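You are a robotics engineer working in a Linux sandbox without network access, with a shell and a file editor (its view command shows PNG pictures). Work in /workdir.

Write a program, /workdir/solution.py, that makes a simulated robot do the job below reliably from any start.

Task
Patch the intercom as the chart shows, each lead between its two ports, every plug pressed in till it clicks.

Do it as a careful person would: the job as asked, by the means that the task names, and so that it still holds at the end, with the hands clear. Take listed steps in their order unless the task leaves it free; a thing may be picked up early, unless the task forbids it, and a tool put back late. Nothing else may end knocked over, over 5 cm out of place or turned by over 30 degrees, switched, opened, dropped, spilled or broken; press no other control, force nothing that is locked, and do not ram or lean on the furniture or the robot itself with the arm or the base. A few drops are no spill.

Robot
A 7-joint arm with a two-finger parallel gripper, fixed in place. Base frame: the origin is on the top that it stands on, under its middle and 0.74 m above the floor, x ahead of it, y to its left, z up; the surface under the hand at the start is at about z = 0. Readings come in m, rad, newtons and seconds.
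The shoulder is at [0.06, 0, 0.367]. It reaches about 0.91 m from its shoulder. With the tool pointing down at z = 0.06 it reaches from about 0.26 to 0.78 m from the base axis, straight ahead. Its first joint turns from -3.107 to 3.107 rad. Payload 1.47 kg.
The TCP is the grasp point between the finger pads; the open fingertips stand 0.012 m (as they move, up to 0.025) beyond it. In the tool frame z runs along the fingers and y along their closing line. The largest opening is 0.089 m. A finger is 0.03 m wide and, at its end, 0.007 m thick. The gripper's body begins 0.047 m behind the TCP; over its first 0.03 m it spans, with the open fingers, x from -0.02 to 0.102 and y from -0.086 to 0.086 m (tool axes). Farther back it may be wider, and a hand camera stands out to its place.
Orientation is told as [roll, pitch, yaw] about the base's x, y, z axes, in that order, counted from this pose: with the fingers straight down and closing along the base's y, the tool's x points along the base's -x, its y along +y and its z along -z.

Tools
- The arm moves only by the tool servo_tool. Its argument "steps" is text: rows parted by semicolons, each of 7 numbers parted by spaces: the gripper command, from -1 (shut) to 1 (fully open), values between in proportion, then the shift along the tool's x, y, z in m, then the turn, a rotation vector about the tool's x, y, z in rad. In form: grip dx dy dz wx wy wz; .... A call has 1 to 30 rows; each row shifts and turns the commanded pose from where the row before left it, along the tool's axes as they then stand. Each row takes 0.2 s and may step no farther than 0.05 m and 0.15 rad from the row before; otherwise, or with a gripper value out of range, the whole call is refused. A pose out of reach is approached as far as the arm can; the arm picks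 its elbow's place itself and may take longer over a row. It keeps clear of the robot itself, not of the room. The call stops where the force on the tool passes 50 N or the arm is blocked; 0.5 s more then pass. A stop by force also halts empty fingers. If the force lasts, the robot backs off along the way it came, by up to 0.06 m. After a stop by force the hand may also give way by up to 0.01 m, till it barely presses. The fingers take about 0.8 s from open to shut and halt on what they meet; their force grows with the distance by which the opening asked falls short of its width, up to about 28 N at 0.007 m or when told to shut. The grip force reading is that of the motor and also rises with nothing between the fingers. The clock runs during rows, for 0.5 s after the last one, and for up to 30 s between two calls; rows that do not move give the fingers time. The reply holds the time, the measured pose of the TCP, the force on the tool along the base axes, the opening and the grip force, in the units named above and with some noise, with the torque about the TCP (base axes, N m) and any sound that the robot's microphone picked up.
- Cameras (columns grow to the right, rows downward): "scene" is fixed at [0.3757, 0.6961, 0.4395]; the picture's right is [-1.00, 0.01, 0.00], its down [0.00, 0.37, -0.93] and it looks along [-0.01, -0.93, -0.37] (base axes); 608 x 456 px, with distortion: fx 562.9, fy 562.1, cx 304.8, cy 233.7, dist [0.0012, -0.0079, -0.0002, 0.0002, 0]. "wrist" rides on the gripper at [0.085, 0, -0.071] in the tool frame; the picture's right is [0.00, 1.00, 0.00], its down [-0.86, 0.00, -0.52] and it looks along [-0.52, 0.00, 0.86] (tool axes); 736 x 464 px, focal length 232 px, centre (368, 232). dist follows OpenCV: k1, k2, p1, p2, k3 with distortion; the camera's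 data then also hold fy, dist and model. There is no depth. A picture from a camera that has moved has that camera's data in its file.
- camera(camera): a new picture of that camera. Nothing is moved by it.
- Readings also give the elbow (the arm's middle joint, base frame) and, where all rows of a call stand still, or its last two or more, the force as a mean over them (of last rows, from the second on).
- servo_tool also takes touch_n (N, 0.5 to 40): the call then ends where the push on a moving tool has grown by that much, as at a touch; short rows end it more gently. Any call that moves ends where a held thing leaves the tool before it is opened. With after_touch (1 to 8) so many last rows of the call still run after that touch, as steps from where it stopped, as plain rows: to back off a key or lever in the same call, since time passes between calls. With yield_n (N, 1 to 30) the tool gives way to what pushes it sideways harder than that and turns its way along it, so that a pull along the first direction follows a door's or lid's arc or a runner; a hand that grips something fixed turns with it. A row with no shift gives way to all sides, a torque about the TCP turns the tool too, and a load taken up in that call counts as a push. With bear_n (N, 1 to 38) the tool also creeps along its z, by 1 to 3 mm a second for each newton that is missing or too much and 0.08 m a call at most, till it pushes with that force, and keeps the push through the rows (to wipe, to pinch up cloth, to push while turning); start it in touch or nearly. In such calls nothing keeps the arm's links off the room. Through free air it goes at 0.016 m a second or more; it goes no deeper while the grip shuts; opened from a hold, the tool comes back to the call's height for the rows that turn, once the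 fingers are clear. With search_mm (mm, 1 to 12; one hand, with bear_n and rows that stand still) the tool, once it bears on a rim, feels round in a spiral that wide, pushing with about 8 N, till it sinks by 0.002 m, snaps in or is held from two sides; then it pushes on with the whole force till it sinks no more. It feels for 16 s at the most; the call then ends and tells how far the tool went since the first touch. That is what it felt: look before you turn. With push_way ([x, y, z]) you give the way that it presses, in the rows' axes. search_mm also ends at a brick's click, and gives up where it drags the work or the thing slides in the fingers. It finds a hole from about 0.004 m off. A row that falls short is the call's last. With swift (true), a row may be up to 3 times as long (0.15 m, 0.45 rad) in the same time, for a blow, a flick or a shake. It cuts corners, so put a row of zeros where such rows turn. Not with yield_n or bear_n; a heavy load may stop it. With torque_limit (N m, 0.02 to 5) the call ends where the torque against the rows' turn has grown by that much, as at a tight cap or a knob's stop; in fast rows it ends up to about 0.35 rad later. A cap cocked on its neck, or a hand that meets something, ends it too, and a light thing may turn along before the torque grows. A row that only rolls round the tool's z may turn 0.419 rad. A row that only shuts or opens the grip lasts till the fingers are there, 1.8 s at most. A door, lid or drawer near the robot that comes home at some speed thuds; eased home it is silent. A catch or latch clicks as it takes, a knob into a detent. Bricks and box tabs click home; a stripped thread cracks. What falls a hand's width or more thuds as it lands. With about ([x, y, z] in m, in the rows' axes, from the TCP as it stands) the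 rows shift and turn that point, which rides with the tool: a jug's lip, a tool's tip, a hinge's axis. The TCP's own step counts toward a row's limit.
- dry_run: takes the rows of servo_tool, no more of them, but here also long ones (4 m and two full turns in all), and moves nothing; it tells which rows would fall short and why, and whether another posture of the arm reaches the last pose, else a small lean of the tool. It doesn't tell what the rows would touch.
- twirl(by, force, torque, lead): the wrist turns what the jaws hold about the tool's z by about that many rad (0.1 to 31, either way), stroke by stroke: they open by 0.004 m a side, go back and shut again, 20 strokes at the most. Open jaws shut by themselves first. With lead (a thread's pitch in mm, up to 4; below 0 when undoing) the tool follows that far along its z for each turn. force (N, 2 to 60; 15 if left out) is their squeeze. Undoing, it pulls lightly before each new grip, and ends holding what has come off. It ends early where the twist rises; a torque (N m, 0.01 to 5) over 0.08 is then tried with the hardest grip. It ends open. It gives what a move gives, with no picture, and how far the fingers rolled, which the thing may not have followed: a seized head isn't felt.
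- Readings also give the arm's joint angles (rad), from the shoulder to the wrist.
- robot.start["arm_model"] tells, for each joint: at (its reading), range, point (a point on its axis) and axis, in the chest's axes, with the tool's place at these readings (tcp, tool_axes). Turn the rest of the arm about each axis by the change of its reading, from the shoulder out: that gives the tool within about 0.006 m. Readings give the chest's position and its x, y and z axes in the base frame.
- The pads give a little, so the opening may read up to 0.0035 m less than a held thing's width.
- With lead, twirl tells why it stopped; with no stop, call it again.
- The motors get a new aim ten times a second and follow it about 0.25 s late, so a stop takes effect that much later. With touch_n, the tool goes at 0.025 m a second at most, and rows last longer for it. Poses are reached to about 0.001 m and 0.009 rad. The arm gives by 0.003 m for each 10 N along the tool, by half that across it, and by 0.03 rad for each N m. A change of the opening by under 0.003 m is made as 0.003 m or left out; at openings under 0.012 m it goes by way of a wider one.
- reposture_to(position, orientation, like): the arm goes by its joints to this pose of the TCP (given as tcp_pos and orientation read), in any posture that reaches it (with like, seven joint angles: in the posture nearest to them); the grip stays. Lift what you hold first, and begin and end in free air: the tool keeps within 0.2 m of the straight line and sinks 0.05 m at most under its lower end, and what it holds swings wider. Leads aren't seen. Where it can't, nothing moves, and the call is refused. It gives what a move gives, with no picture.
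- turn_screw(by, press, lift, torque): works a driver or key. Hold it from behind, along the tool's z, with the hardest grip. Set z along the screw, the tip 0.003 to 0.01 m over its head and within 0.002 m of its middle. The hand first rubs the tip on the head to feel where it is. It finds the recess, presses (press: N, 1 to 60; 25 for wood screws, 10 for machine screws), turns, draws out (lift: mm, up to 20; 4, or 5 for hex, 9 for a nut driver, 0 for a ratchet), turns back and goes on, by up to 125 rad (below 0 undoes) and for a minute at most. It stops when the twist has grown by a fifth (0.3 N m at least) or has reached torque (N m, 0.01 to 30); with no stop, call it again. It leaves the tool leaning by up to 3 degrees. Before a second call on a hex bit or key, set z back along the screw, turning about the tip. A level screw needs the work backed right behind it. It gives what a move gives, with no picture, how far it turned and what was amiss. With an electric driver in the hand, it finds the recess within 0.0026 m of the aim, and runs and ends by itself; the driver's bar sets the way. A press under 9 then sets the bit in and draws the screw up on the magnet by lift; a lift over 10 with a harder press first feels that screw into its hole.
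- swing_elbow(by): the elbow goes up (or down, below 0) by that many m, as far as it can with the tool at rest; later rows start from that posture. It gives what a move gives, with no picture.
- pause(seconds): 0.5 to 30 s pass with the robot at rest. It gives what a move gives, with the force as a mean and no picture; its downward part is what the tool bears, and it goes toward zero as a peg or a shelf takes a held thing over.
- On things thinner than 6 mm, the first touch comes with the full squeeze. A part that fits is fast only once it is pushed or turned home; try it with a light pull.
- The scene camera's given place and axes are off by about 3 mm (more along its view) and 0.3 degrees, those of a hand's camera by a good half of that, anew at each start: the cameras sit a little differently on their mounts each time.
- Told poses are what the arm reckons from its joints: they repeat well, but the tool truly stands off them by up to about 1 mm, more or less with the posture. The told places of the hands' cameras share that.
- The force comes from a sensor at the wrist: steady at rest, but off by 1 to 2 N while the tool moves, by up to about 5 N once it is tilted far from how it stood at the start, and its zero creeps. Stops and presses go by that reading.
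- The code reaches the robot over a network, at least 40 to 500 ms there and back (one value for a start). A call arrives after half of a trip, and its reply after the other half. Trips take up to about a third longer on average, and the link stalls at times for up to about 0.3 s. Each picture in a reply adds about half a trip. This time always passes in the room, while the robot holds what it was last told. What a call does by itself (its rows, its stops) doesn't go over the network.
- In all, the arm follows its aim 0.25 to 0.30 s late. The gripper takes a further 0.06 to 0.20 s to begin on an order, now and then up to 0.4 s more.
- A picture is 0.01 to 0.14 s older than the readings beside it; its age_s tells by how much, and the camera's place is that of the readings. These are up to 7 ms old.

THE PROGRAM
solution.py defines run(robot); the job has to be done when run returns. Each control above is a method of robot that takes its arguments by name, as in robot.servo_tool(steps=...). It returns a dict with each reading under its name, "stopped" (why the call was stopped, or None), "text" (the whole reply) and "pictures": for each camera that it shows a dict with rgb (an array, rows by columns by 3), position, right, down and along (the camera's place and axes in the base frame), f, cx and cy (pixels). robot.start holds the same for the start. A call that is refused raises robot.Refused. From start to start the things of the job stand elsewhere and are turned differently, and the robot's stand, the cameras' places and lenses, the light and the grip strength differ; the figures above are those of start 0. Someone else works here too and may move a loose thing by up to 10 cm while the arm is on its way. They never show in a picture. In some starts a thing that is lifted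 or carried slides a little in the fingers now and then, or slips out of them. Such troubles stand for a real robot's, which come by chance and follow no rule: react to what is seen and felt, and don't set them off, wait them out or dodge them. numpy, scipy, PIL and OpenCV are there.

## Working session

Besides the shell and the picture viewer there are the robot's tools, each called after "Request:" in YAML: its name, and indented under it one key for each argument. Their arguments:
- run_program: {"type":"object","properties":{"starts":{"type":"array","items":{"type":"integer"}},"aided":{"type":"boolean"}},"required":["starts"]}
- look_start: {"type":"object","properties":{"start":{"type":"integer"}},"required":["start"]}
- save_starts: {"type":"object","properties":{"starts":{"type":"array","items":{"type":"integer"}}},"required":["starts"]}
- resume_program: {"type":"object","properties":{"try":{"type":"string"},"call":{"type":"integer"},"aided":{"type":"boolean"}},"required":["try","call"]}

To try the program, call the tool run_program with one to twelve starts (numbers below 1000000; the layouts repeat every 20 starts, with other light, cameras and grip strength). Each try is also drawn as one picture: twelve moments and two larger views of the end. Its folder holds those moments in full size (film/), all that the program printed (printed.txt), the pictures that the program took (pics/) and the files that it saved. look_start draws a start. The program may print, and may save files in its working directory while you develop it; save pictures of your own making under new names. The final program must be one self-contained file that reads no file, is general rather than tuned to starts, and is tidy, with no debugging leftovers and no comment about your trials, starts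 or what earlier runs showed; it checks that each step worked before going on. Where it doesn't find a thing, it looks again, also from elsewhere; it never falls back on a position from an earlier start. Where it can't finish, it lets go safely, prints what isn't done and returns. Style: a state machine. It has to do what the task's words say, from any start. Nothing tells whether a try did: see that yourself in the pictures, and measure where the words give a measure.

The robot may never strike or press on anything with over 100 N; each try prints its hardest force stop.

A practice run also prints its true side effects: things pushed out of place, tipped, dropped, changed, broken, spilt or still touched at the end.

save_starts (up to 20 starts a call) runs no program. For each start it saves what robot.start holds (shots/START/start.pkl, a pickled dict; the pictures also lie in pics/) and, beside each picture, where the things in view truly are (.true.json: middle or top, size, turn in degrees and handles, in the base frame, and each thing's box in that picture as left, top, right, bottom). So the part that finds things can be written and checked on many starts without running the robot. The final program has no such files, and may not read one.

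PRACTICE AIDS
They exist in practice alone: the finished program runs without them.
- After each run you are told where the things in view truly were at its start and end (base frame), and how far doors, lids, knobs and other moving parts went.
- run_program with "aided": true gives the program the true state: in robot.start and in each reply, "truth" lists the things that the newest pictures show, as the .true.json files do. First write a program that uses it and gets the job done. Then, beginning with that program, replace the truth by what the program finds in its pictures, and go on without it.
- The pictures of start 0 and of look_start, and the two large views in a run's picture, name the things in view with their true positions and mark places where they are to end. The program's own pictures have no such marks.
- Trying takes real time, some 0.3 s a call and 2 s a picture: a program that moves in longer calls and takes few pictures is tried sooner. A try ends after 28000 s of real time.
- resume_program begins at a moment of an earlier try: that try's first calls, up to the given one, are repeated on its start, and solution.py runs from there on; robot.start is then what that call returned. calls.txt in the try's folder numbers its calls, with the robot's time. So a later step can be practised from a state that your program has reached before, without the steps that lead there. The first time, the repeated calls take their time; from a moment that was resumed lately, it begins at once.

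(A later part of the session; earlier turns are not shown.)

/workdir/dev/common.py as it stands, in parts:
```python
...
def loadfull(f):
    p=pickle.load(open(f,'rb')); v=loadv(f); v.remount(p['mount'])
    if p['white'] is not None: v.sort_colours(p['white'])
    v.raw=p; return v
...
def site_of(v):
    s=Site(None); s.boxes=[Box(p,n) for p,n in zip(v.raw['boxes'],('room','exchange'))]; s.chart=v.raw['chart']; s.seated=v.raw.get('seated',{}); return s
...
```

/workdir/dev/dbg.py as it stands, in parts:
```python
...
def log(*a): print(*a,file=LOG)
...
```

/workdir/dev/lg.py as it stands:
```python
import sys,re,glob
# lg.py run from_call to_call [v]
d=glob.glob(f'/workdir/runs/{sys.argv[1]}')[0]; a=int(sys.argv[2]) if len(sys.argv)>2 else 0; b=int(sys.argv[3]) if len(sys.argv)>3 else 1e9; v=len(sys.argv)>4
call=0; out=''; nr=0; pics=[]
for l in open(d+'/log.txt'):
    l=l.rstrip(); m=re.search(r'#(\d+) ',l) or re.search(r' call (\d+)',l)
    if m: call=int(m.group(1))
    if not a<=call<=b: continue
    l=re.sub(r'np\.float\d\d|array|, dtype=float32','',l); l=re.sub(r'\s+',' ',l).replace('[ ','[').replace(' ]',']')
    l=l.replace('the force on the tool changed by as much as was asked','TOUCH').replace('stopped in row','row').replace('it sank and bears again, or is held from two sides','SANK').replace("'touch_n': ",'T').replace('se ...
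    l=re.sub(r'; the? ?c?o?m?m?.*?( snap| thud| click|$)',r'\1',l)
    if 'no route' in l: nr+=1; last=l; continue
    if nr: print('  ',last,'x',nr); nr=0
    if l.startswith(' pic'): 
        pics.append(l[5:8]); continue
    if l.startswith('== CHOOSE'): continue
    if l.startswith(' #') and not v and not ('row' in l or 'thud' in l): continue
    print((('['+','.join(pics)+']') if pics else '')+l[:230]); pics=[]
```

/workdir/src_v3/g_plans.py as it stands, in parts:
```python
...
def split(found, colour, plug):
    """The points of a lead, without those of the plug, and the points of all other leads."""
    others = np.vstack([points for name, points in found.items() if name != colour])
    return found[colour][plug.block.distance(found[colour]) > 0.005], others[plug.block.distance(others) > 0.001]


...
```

View /workdir/dev/v.png

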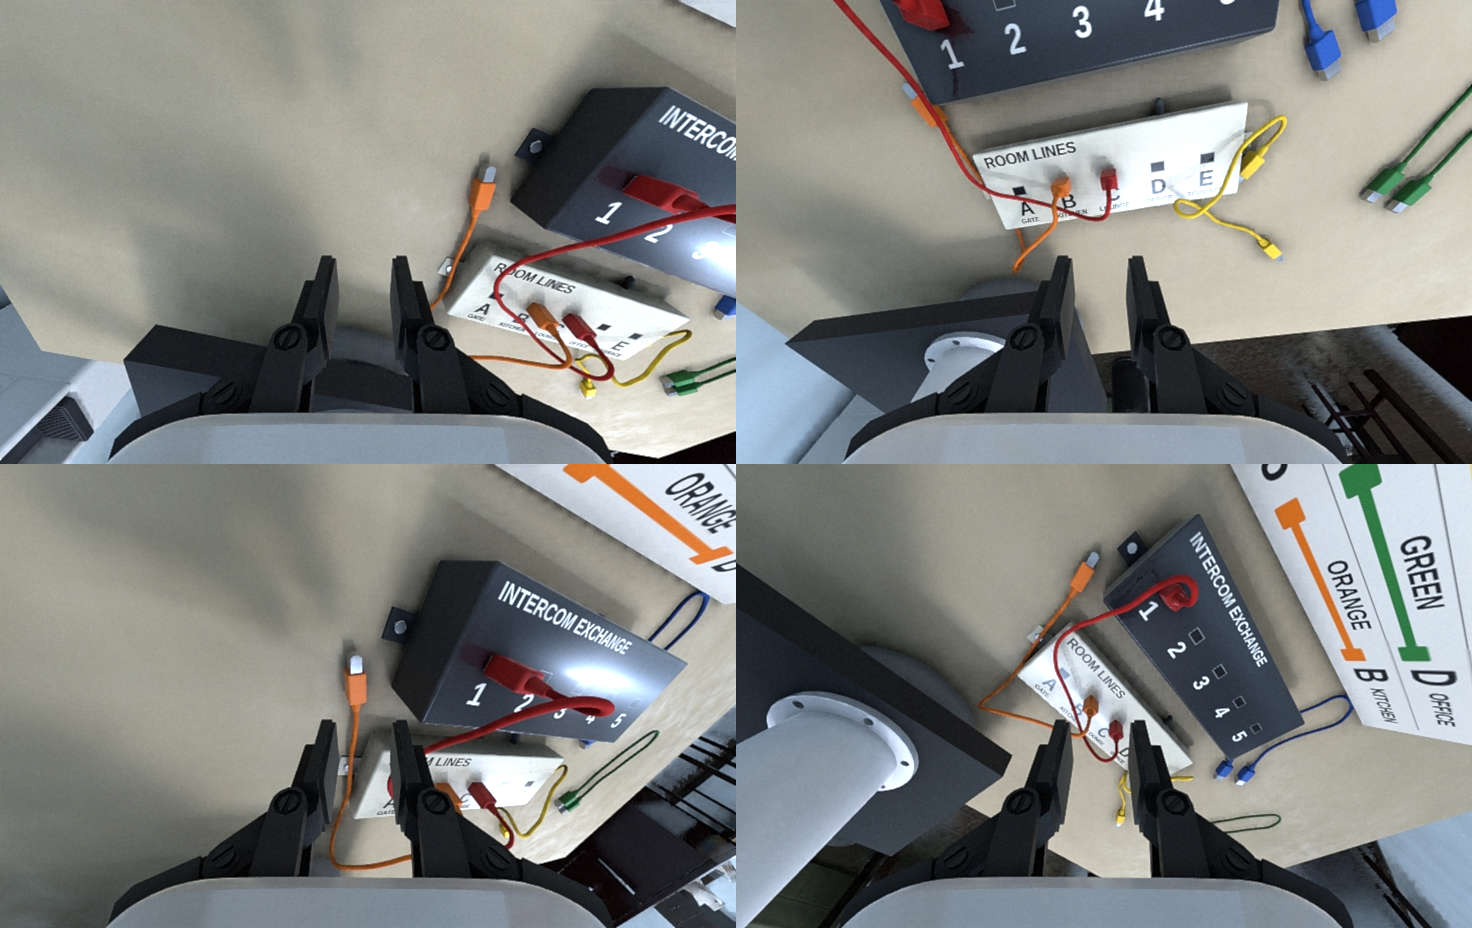

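```bash
cd /workdir; for r in "021_start4 675 682" "021_start4 1007 1014" "021_start1 405 412" "021_start17 819 826"; do python3 dev/lg.py $r v | cut -c1-130 | grep -v -e repost -e pic; echo; done
```

```text
 #676 t1627 n17 {T5} [0.312 -0.415 0.035] F [-0.4 -0.3 1.] w 0.03 J -0.2 -0.6 0.5
 #677 t1629 n1 [0.312 -0.414 0.035] F [-0.3 -0.3 1.] w 0.0159 J -0.2 -0.6 0.5
== DEEPEN blue (1, 1) call 677 t 1629 real 2675
 #678 t1631 n4 {T5} [0.317 -0.412 0.042] F [-0.5 0. 0.8] w 0.0159 J -0.3 -0.2 0.4
 #679 t1633 n6 {T5} [0.318 -0.412 0.034] F [-0.7 -0.2 1.1] w 0.0159 J -0.3 -0.2 0.4 row 6: TOUCH
 #680 t1636 n10 {'bear_n': 36} [0.319 -0.414 0.029] F [-5.4 8.9 35.1] w 0.0159 J -0.3 -0.2 0.4
 #681 t1637 n3 {T5} [0.319 -0.414 0.029] F [0.1 -0.1 1.2] w 0.0159 J -0.3 -0.2 0.4 row 2: TOUCH
== PUT_DOWN blue (1, 1) call 681 t 1637 real 2690
    no route [0.319 -0.414 0.029] [0.36 -0.483 0.04] -1.39 x 10
 #682 t1658 n1 {T3} [0.318 -0.413 0.029] F [-0.6 -0.9 1.4] w 0.0159 J -0.3 -0.2 0.4

 #1008 t2406 n17 {T5} [0.343 -0.375 0.034] F [0. -1.1 -0.3] w 0.0303 J 0.0 0.3 -2.3
 #1009 t2407 n1 [0.343 -0.375 0.035] F [-1. -1.1 1.7] w 0.0141 J 0.0 0.3 -2.3
== DEEPEN yellow (0, 0) call 1009 t 2407 real 4144
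 #1010 t2409 n7 {T5} [0.332 -0.372 0.04] F [-0.5 -2.1 -0.5] w 0.0141 J 0.1 0.4 -2.7
 #1011 t2411 n6 {T5} [0.333 -0.372 0.035] F [-0.1 -1. 1.] w 0.0141 J 0.1 0.4 -2.7 row 5: TOUCH
 #1012 t2414 n10 {'bear_n': 36} [0.333 -0.375 0.028] F [-8.2 5.4 35.5] w 0.0141 J 0.1 0.4 -2.7
 #1013 t2416 n3 {T5} [0.333 -0.375 0.028] F [-0.9 -0.7 1.5] w 0.0141 J 0.1 0.4 -2.7 row 2: TOUCH
== PUT_DOWN yellow (0, 0) call 1013 t 2416 real 4161
 #1014 t2427 n27 {T5} [0.327 -0.386 0.205] F [0.2 -1.1 0.1] w 0.0141 J -0.0 0.2 -1.9

 #406 t954 n17 {T5} [0.262 0.518 0.033] F [0.5 0.3 0.5] w 0.0299 J 0.5 0.8 -2.8
 #407 t956 n1 [0.262 0.518 0.033] F [0.5 0.3 1.4] w 0.0139 J 0.5 0.8 -2.8
== DEEPEN red (0, 2) call 407 t 956 real 1464
 #408 t958 n6 {T5} [0.265 0.525 0.041] F [0.1 0.3 0.9] w 0.0139 J 0.4 0.7 -2.4
 #409 t960 n6 {T5} [0.265 0.525 0.033] F [0.2 0.2 1.1] w 0.0139 J 0.4 0.7 -2.4 row 6: TOUCH
 #410 t963 n10 {'bear_n': 36} [0.266 0.528 0.032] F [-1.3 -12.2 35.2] w 0.0139 J 0.4 0.7 -2.4
 #411 t964 n3 {T5} [0.266 0.528 0.032] F [0.3 -0.5 1.7] w 0.0139 J 0.4 0.7 -2.4 row 2: TOUCH
== PUT_DOWN red (0, 2) call 411 t 964 real 1483
 #412 t973 n27 {T5} [0.201 0.501 0.094] F [0.1 0.5 0.4] w 0.0139 J 0.3 0.6 -2.0

 #820 t1729 n17 {T5} [0.248 0.298 0.035] F [0.8 0.3 -1.2] w 0.0304 J -0.0 1.0 0.9
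 #821 t1730 n1 [0.248 0.298 0.035] F [0.8 0.3 -1.4] w 0.014 J -0.0 1.0 0.9
== DEEPEN red (1, 0) call 821 t 1730 real 3298
 #822 t1732 n5 {T5} [0.248 0.306 0.042] F [1. 0.5 -1.8] w 0.014 J -0.1 1.7 0.0
 #823 t1734 n6 {T5} [0.248 0.305 0.034] F [0.8 0.6 -0.3] w 0.014 J -0.1 1.7 0.1 row 6: TOUCH
 #824 t1737 n10 {'bear_n': 36} [0.249 0.305 0.029] F [-3.8 -3.3 35.6] w 0.014 J -0.1 1.7 0.1
 #825 t1738 n3 {T5} [0.248 0.305 0.029] F [0.3 0.3 -0.2] w 0.014 J -0.1 1.7 0.1 row 2: TOUCH
== PUT_DOWN red (1, 0) call 825 t 1738 real 3310
    no route [0.248 0.305 0.029] [0.204 0.368 0.04] 2.28 x 10
 #826 t1758 n1 {T3} [0.249 0.305 0.029] F [1. 0.9 -0.9] w 0.014 J -0.1 1.7 0.1
```

```bash
cd /workdir; cat > dev/t_mv.py <<'E'
import re,glob,sys,numpy as np
f3=lambda s:np.array([float(x) for x in s.split()])
for d in sorted(sum([glob.glob(f'/workdir/runs/{a}*') for a in sys.argv[1:]],[])):
    last=None; pend=None; st=''; w=0; o=[]
    for l in open(d+'/log.txt'):
        if m:=re.match(r'== (\w+) (\w+) \((\d)',l): st,col=m[1],m[2]
        if (m:=re.search(r'#(\d+) .*?\[(.*?)\] F .* w (\S+)',l)):
            nw=float(m[3])
            if st in('MOVE_LEAD','PUT_DOWN') and 0.001<w<0.0215 and nw>w+0.004 and last is not None: pend=(col,last,f3(m[2]),w,m[1])
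            w=nw
        if m:=re.match(r'\s+plug \[(.*?)\]',l):
            last=f3(m[1])
            if pend and pend[0]==col:
                c,a,r,ww,n=pend; o.append(f"{'c' if ww<.011 else 'p'}{100*np.linalg.norm((r-a)[:2]):.0f}>{100*np.linalg.norm((last-a)[:2]):.0f}({100*np.linalg.norm((last-r)[:2]):.0f})")
            pend=None
    print(d[-11:],' '.join(o))
E
python3 dev/t_mv.py 018 021
```

```text
/018_start1 p13>12(0) p32>27(7) p7>7(2) c9>0(9) c10>0(10)
/018_start4 c20>22(4) p18>18(1) c23>11(12) p16>5(13) p13>4(12) p7>7(14) p30>30(1) c17>18(3)
/018_start7 c28>25(5) p20>17(3) p9>7(2)
/018_start9 p7>8(1) p15>14(1) p6>6(0)
/021_start1 p20>5(15) p11>9(2) c36>32(4) p14>11(3) p9>10(13) p27>26(1) p7>7(2) p18>3(20) p1>0(1) p18>16(2)
021_start17 p0>0(0) p12>9(3) p3>2(2) p43>42(2) p44>44(1) p15>11(6) p13>13(0) p9>10(1) c12>7(7) p1>0(1) p8>8(0) c9>12(5)
/021_start4 c31>32(3) p9>8(0) p6>6(0) c26>25(3) p1>1(1) p16>5(12) p13>1(14) p14>0(14) p1>0(1) c26>22(4)
/021_start9 p15>14(1) p14>13(2) p2>0(2) p26>12(14) c14>1(13)
```

```bash
cd /workdir/dev; cat > t_land.py <<'E'
from common import *
import re
f3=lambda s:np.array([float(x) for x in s.split()])
rows=[]
for d in sorted(sum([glob.glob(f'/workdir/runs/{a}*') for a in sys.argv[1:]],[])):
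    if not os.path.exists(d+'/log.txt'): continue
    seen=set(); cur=None; wait=None
    for l in open(d+'/log.txt'):
        if m:=re.match(r'== (\w+) (\w+) \((\d), (\d)',l):
            st,col,key=m[1],m[2],(int(m[3]),int(m[4]))
            if st=='FIND_PLUG':
                cur=dict(col=col,key=key,plugs=[],first=col not in seen) ; seen.add(col)
            if st=='RELEASE' and cur and cur['first'] and len(cur['plugs'])==2 and 'g' in cur and 's' in cur: wait=cur
        if cur is None: continue
        if m:=re.match(r'\s+pic (\S+)',l):
            if '_grasp_' in m[1]: cur['g']=m[1]
            if '_feel_lid_' in m[1] or '_sweep_' in m[1] or '_press_' in m[1]: cur['s']=m[1]
        if m:=re.match(r'\s+plug \[(.*?)\] nose \[(.*?)\] x.up (\S+)',l):
            cur['plugs'].append(f3(m[1]))
            if wait and wait is not cur and wait['col']==col:
                g,s=loadfull(f"{d}/{wait['g']}.pkl"),loadfull(f"{d}/{wait['s']}.pkl"); site=site_of(s); A=site.boxes[0].axes; port=site.boxes[wait['key'][0]].ports[wait['key'][1]]
                ys=[(p-g.tcp)@g.tool[:,1] for p in wait['plugs']]; k=np.argmax(np.abs(ys)); side=np.sign((wait['plugs'][0]-port)@A[:,1])
                leg=np.sign(ys[k])*s.tool[:,1]@A[:,1]*side
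                S=np.array([1,side,1])
                rows.append(f"{col[0]}{wait['key'][0]} leg {'out' if leg>0 else 'in '} from {((wait['plugs'][k]-port)@A*S*100)[:2].round()} to {((f3(m[1])-port)@A*S*100)[:2].round()} z{f3(m[1])[2]*1000:.0f} nose {(f3(m[2])@A*S).round(1)} r{abs(float(m[3])):.1f} {d[-10:]}"); wait=None
print('\n'.join(sorted(rows)))
E
python3 t_land.py 016 017 018 021
```

```text
b0 leg in  from [ 4. 17.] to [-4.  6.] z10 nose [0.2 1.  0. ] r1.0 018_start7
b0 leg in  from [ 7. 11.] to [ 7. 12.] z9 nose [0.5 0.9 0. ] r0.4 021_start4
b0 leg in  from [ 9. 16.] to [10. 10.] z7 nose [0.6 0.8 0. ] r0.0 21_start17
b0 leg out from [ 7. 11.] to [-3.  6.] z10 nose [ 0.8  0.6 -0.2] r0.1 018_start4
b0 leg out from [8. 9.] to [9. 8.] z9 nose [-0.9  0.5 -0. ] r1.0 021_start9
g0 leg in  from [ 4. 36.] to [ 7. 19.] z7 nose [0.7 0.7 0. ] r0.0 21_start17
g0 leg in  from [-3. 18.] to [ 6. 16.] z17 nose [-0.2  0.8 -0.5] r0.0 021_start9
g0 leg in  from [-7. 26.] to [-4. 13.] z16 nose [-0.   0.9 -0.4] r0.9 018_start7
g0 leg in  from [-9. 30.] to [-7. 11.] z12 nose [ 0.1  1.  -0.2] r1.0 021_start4
g0 leg out from [-7. 26.] to [-10.  16.] z7 nose [0.1 1.  0. ] r0.0 018_start4
g1 leg in  from [-6. 28.] to [-6. 30.] z8 nose [-0.4  0.9  0. ] r1.0 021_start1
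o0 leg in  from [ 1. 40.] to [ 1. 15.] z9 nose [ 0.6  0.8 -0. ] r1.0 21_start17
o0 leg in  from [ 6. 38.] to [11. 26.] z11 nose [ 0.4  0.9 -0.1] r0.6 021_start9
o0 leg in  from [-13.  34.] to [-7.  9.] z8 nose [-0.1  1.   0. ] r1.0 018_start1
o0 leg in  from [-13.  34.] to [-7.  9.] z8 nose [-0.1  1.  -0. ] r1.0 021_start1
o0 leg in  from [12. 43.] to [ 5. 12.] z16 nose [ 0.7  0.7 -0.4] r0.9 021_start4
o0 leg out from [ 5. 33.] to [ 5. 19.] z11 nose [-0.3  1.   0. ] r0.8 017_start7
r0 leg in  from [-14.  27.] to [ 7. 10.] z18 nose [ 0.6  0.6 -0.4] r0.5 21_start17
r1 leg in  from [-25.  14.] to [3. 8.] z10 nose [-0.4  0.9 -0.2] r1.0 018_start1
r1 leg out from [-1. 31.] to [13. 28.] z9 nose [ 0.2  1.  -0.2] r0.0 018_start7
r1 leg out from [-26.  18.] to [-3. 18.] z11 nose [-0.8  0.5 -0.1] r1.0 021_start1
r1 leg out from [-6. 26.] to [-0. 18.] z8 nose [-0.5  0.8 -0. ] r1.0 021_start4
r1 leg out from [-6. 26.] to [-0. 20.] z8 nose [-0.5  0.9  0. ] r1.0 018_start4
y0 leg in  from [ 7. 10.] to [1. 5.] z23 nose [ 0.7  0.2 -0.7] r0.5 021_start9
y0 leg in  from [11. 12.] to [21.  7.] z17 nose [ 0.3  0.8 -0.5] r0.1 021_start1
y0 leg out from [ 9. 16.] to [13. 12.] z13 nose [ 0.1  0.9 -0.4] r0.0 018_start1
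y0 leg out from [ 9. 16.] to [14. 14.] z10 nose [ 0.1  1.  -0.2] r0.0 017_start1
y0 leg out from [-2. 13.] to [-9. 12.] z7 nose [-0.9  0.5  0. ] r0.0 018_start4
y0 leg out from [-2. 13.] to [-9. 12.] z7 nose [-0.9  0.5  0. ] r0.0 021_start4
y0 leg out from [-2. 15.] to [-5. 11.] z11 nose [-0.3  0.9 -0.2] r0.0 018_start7
```

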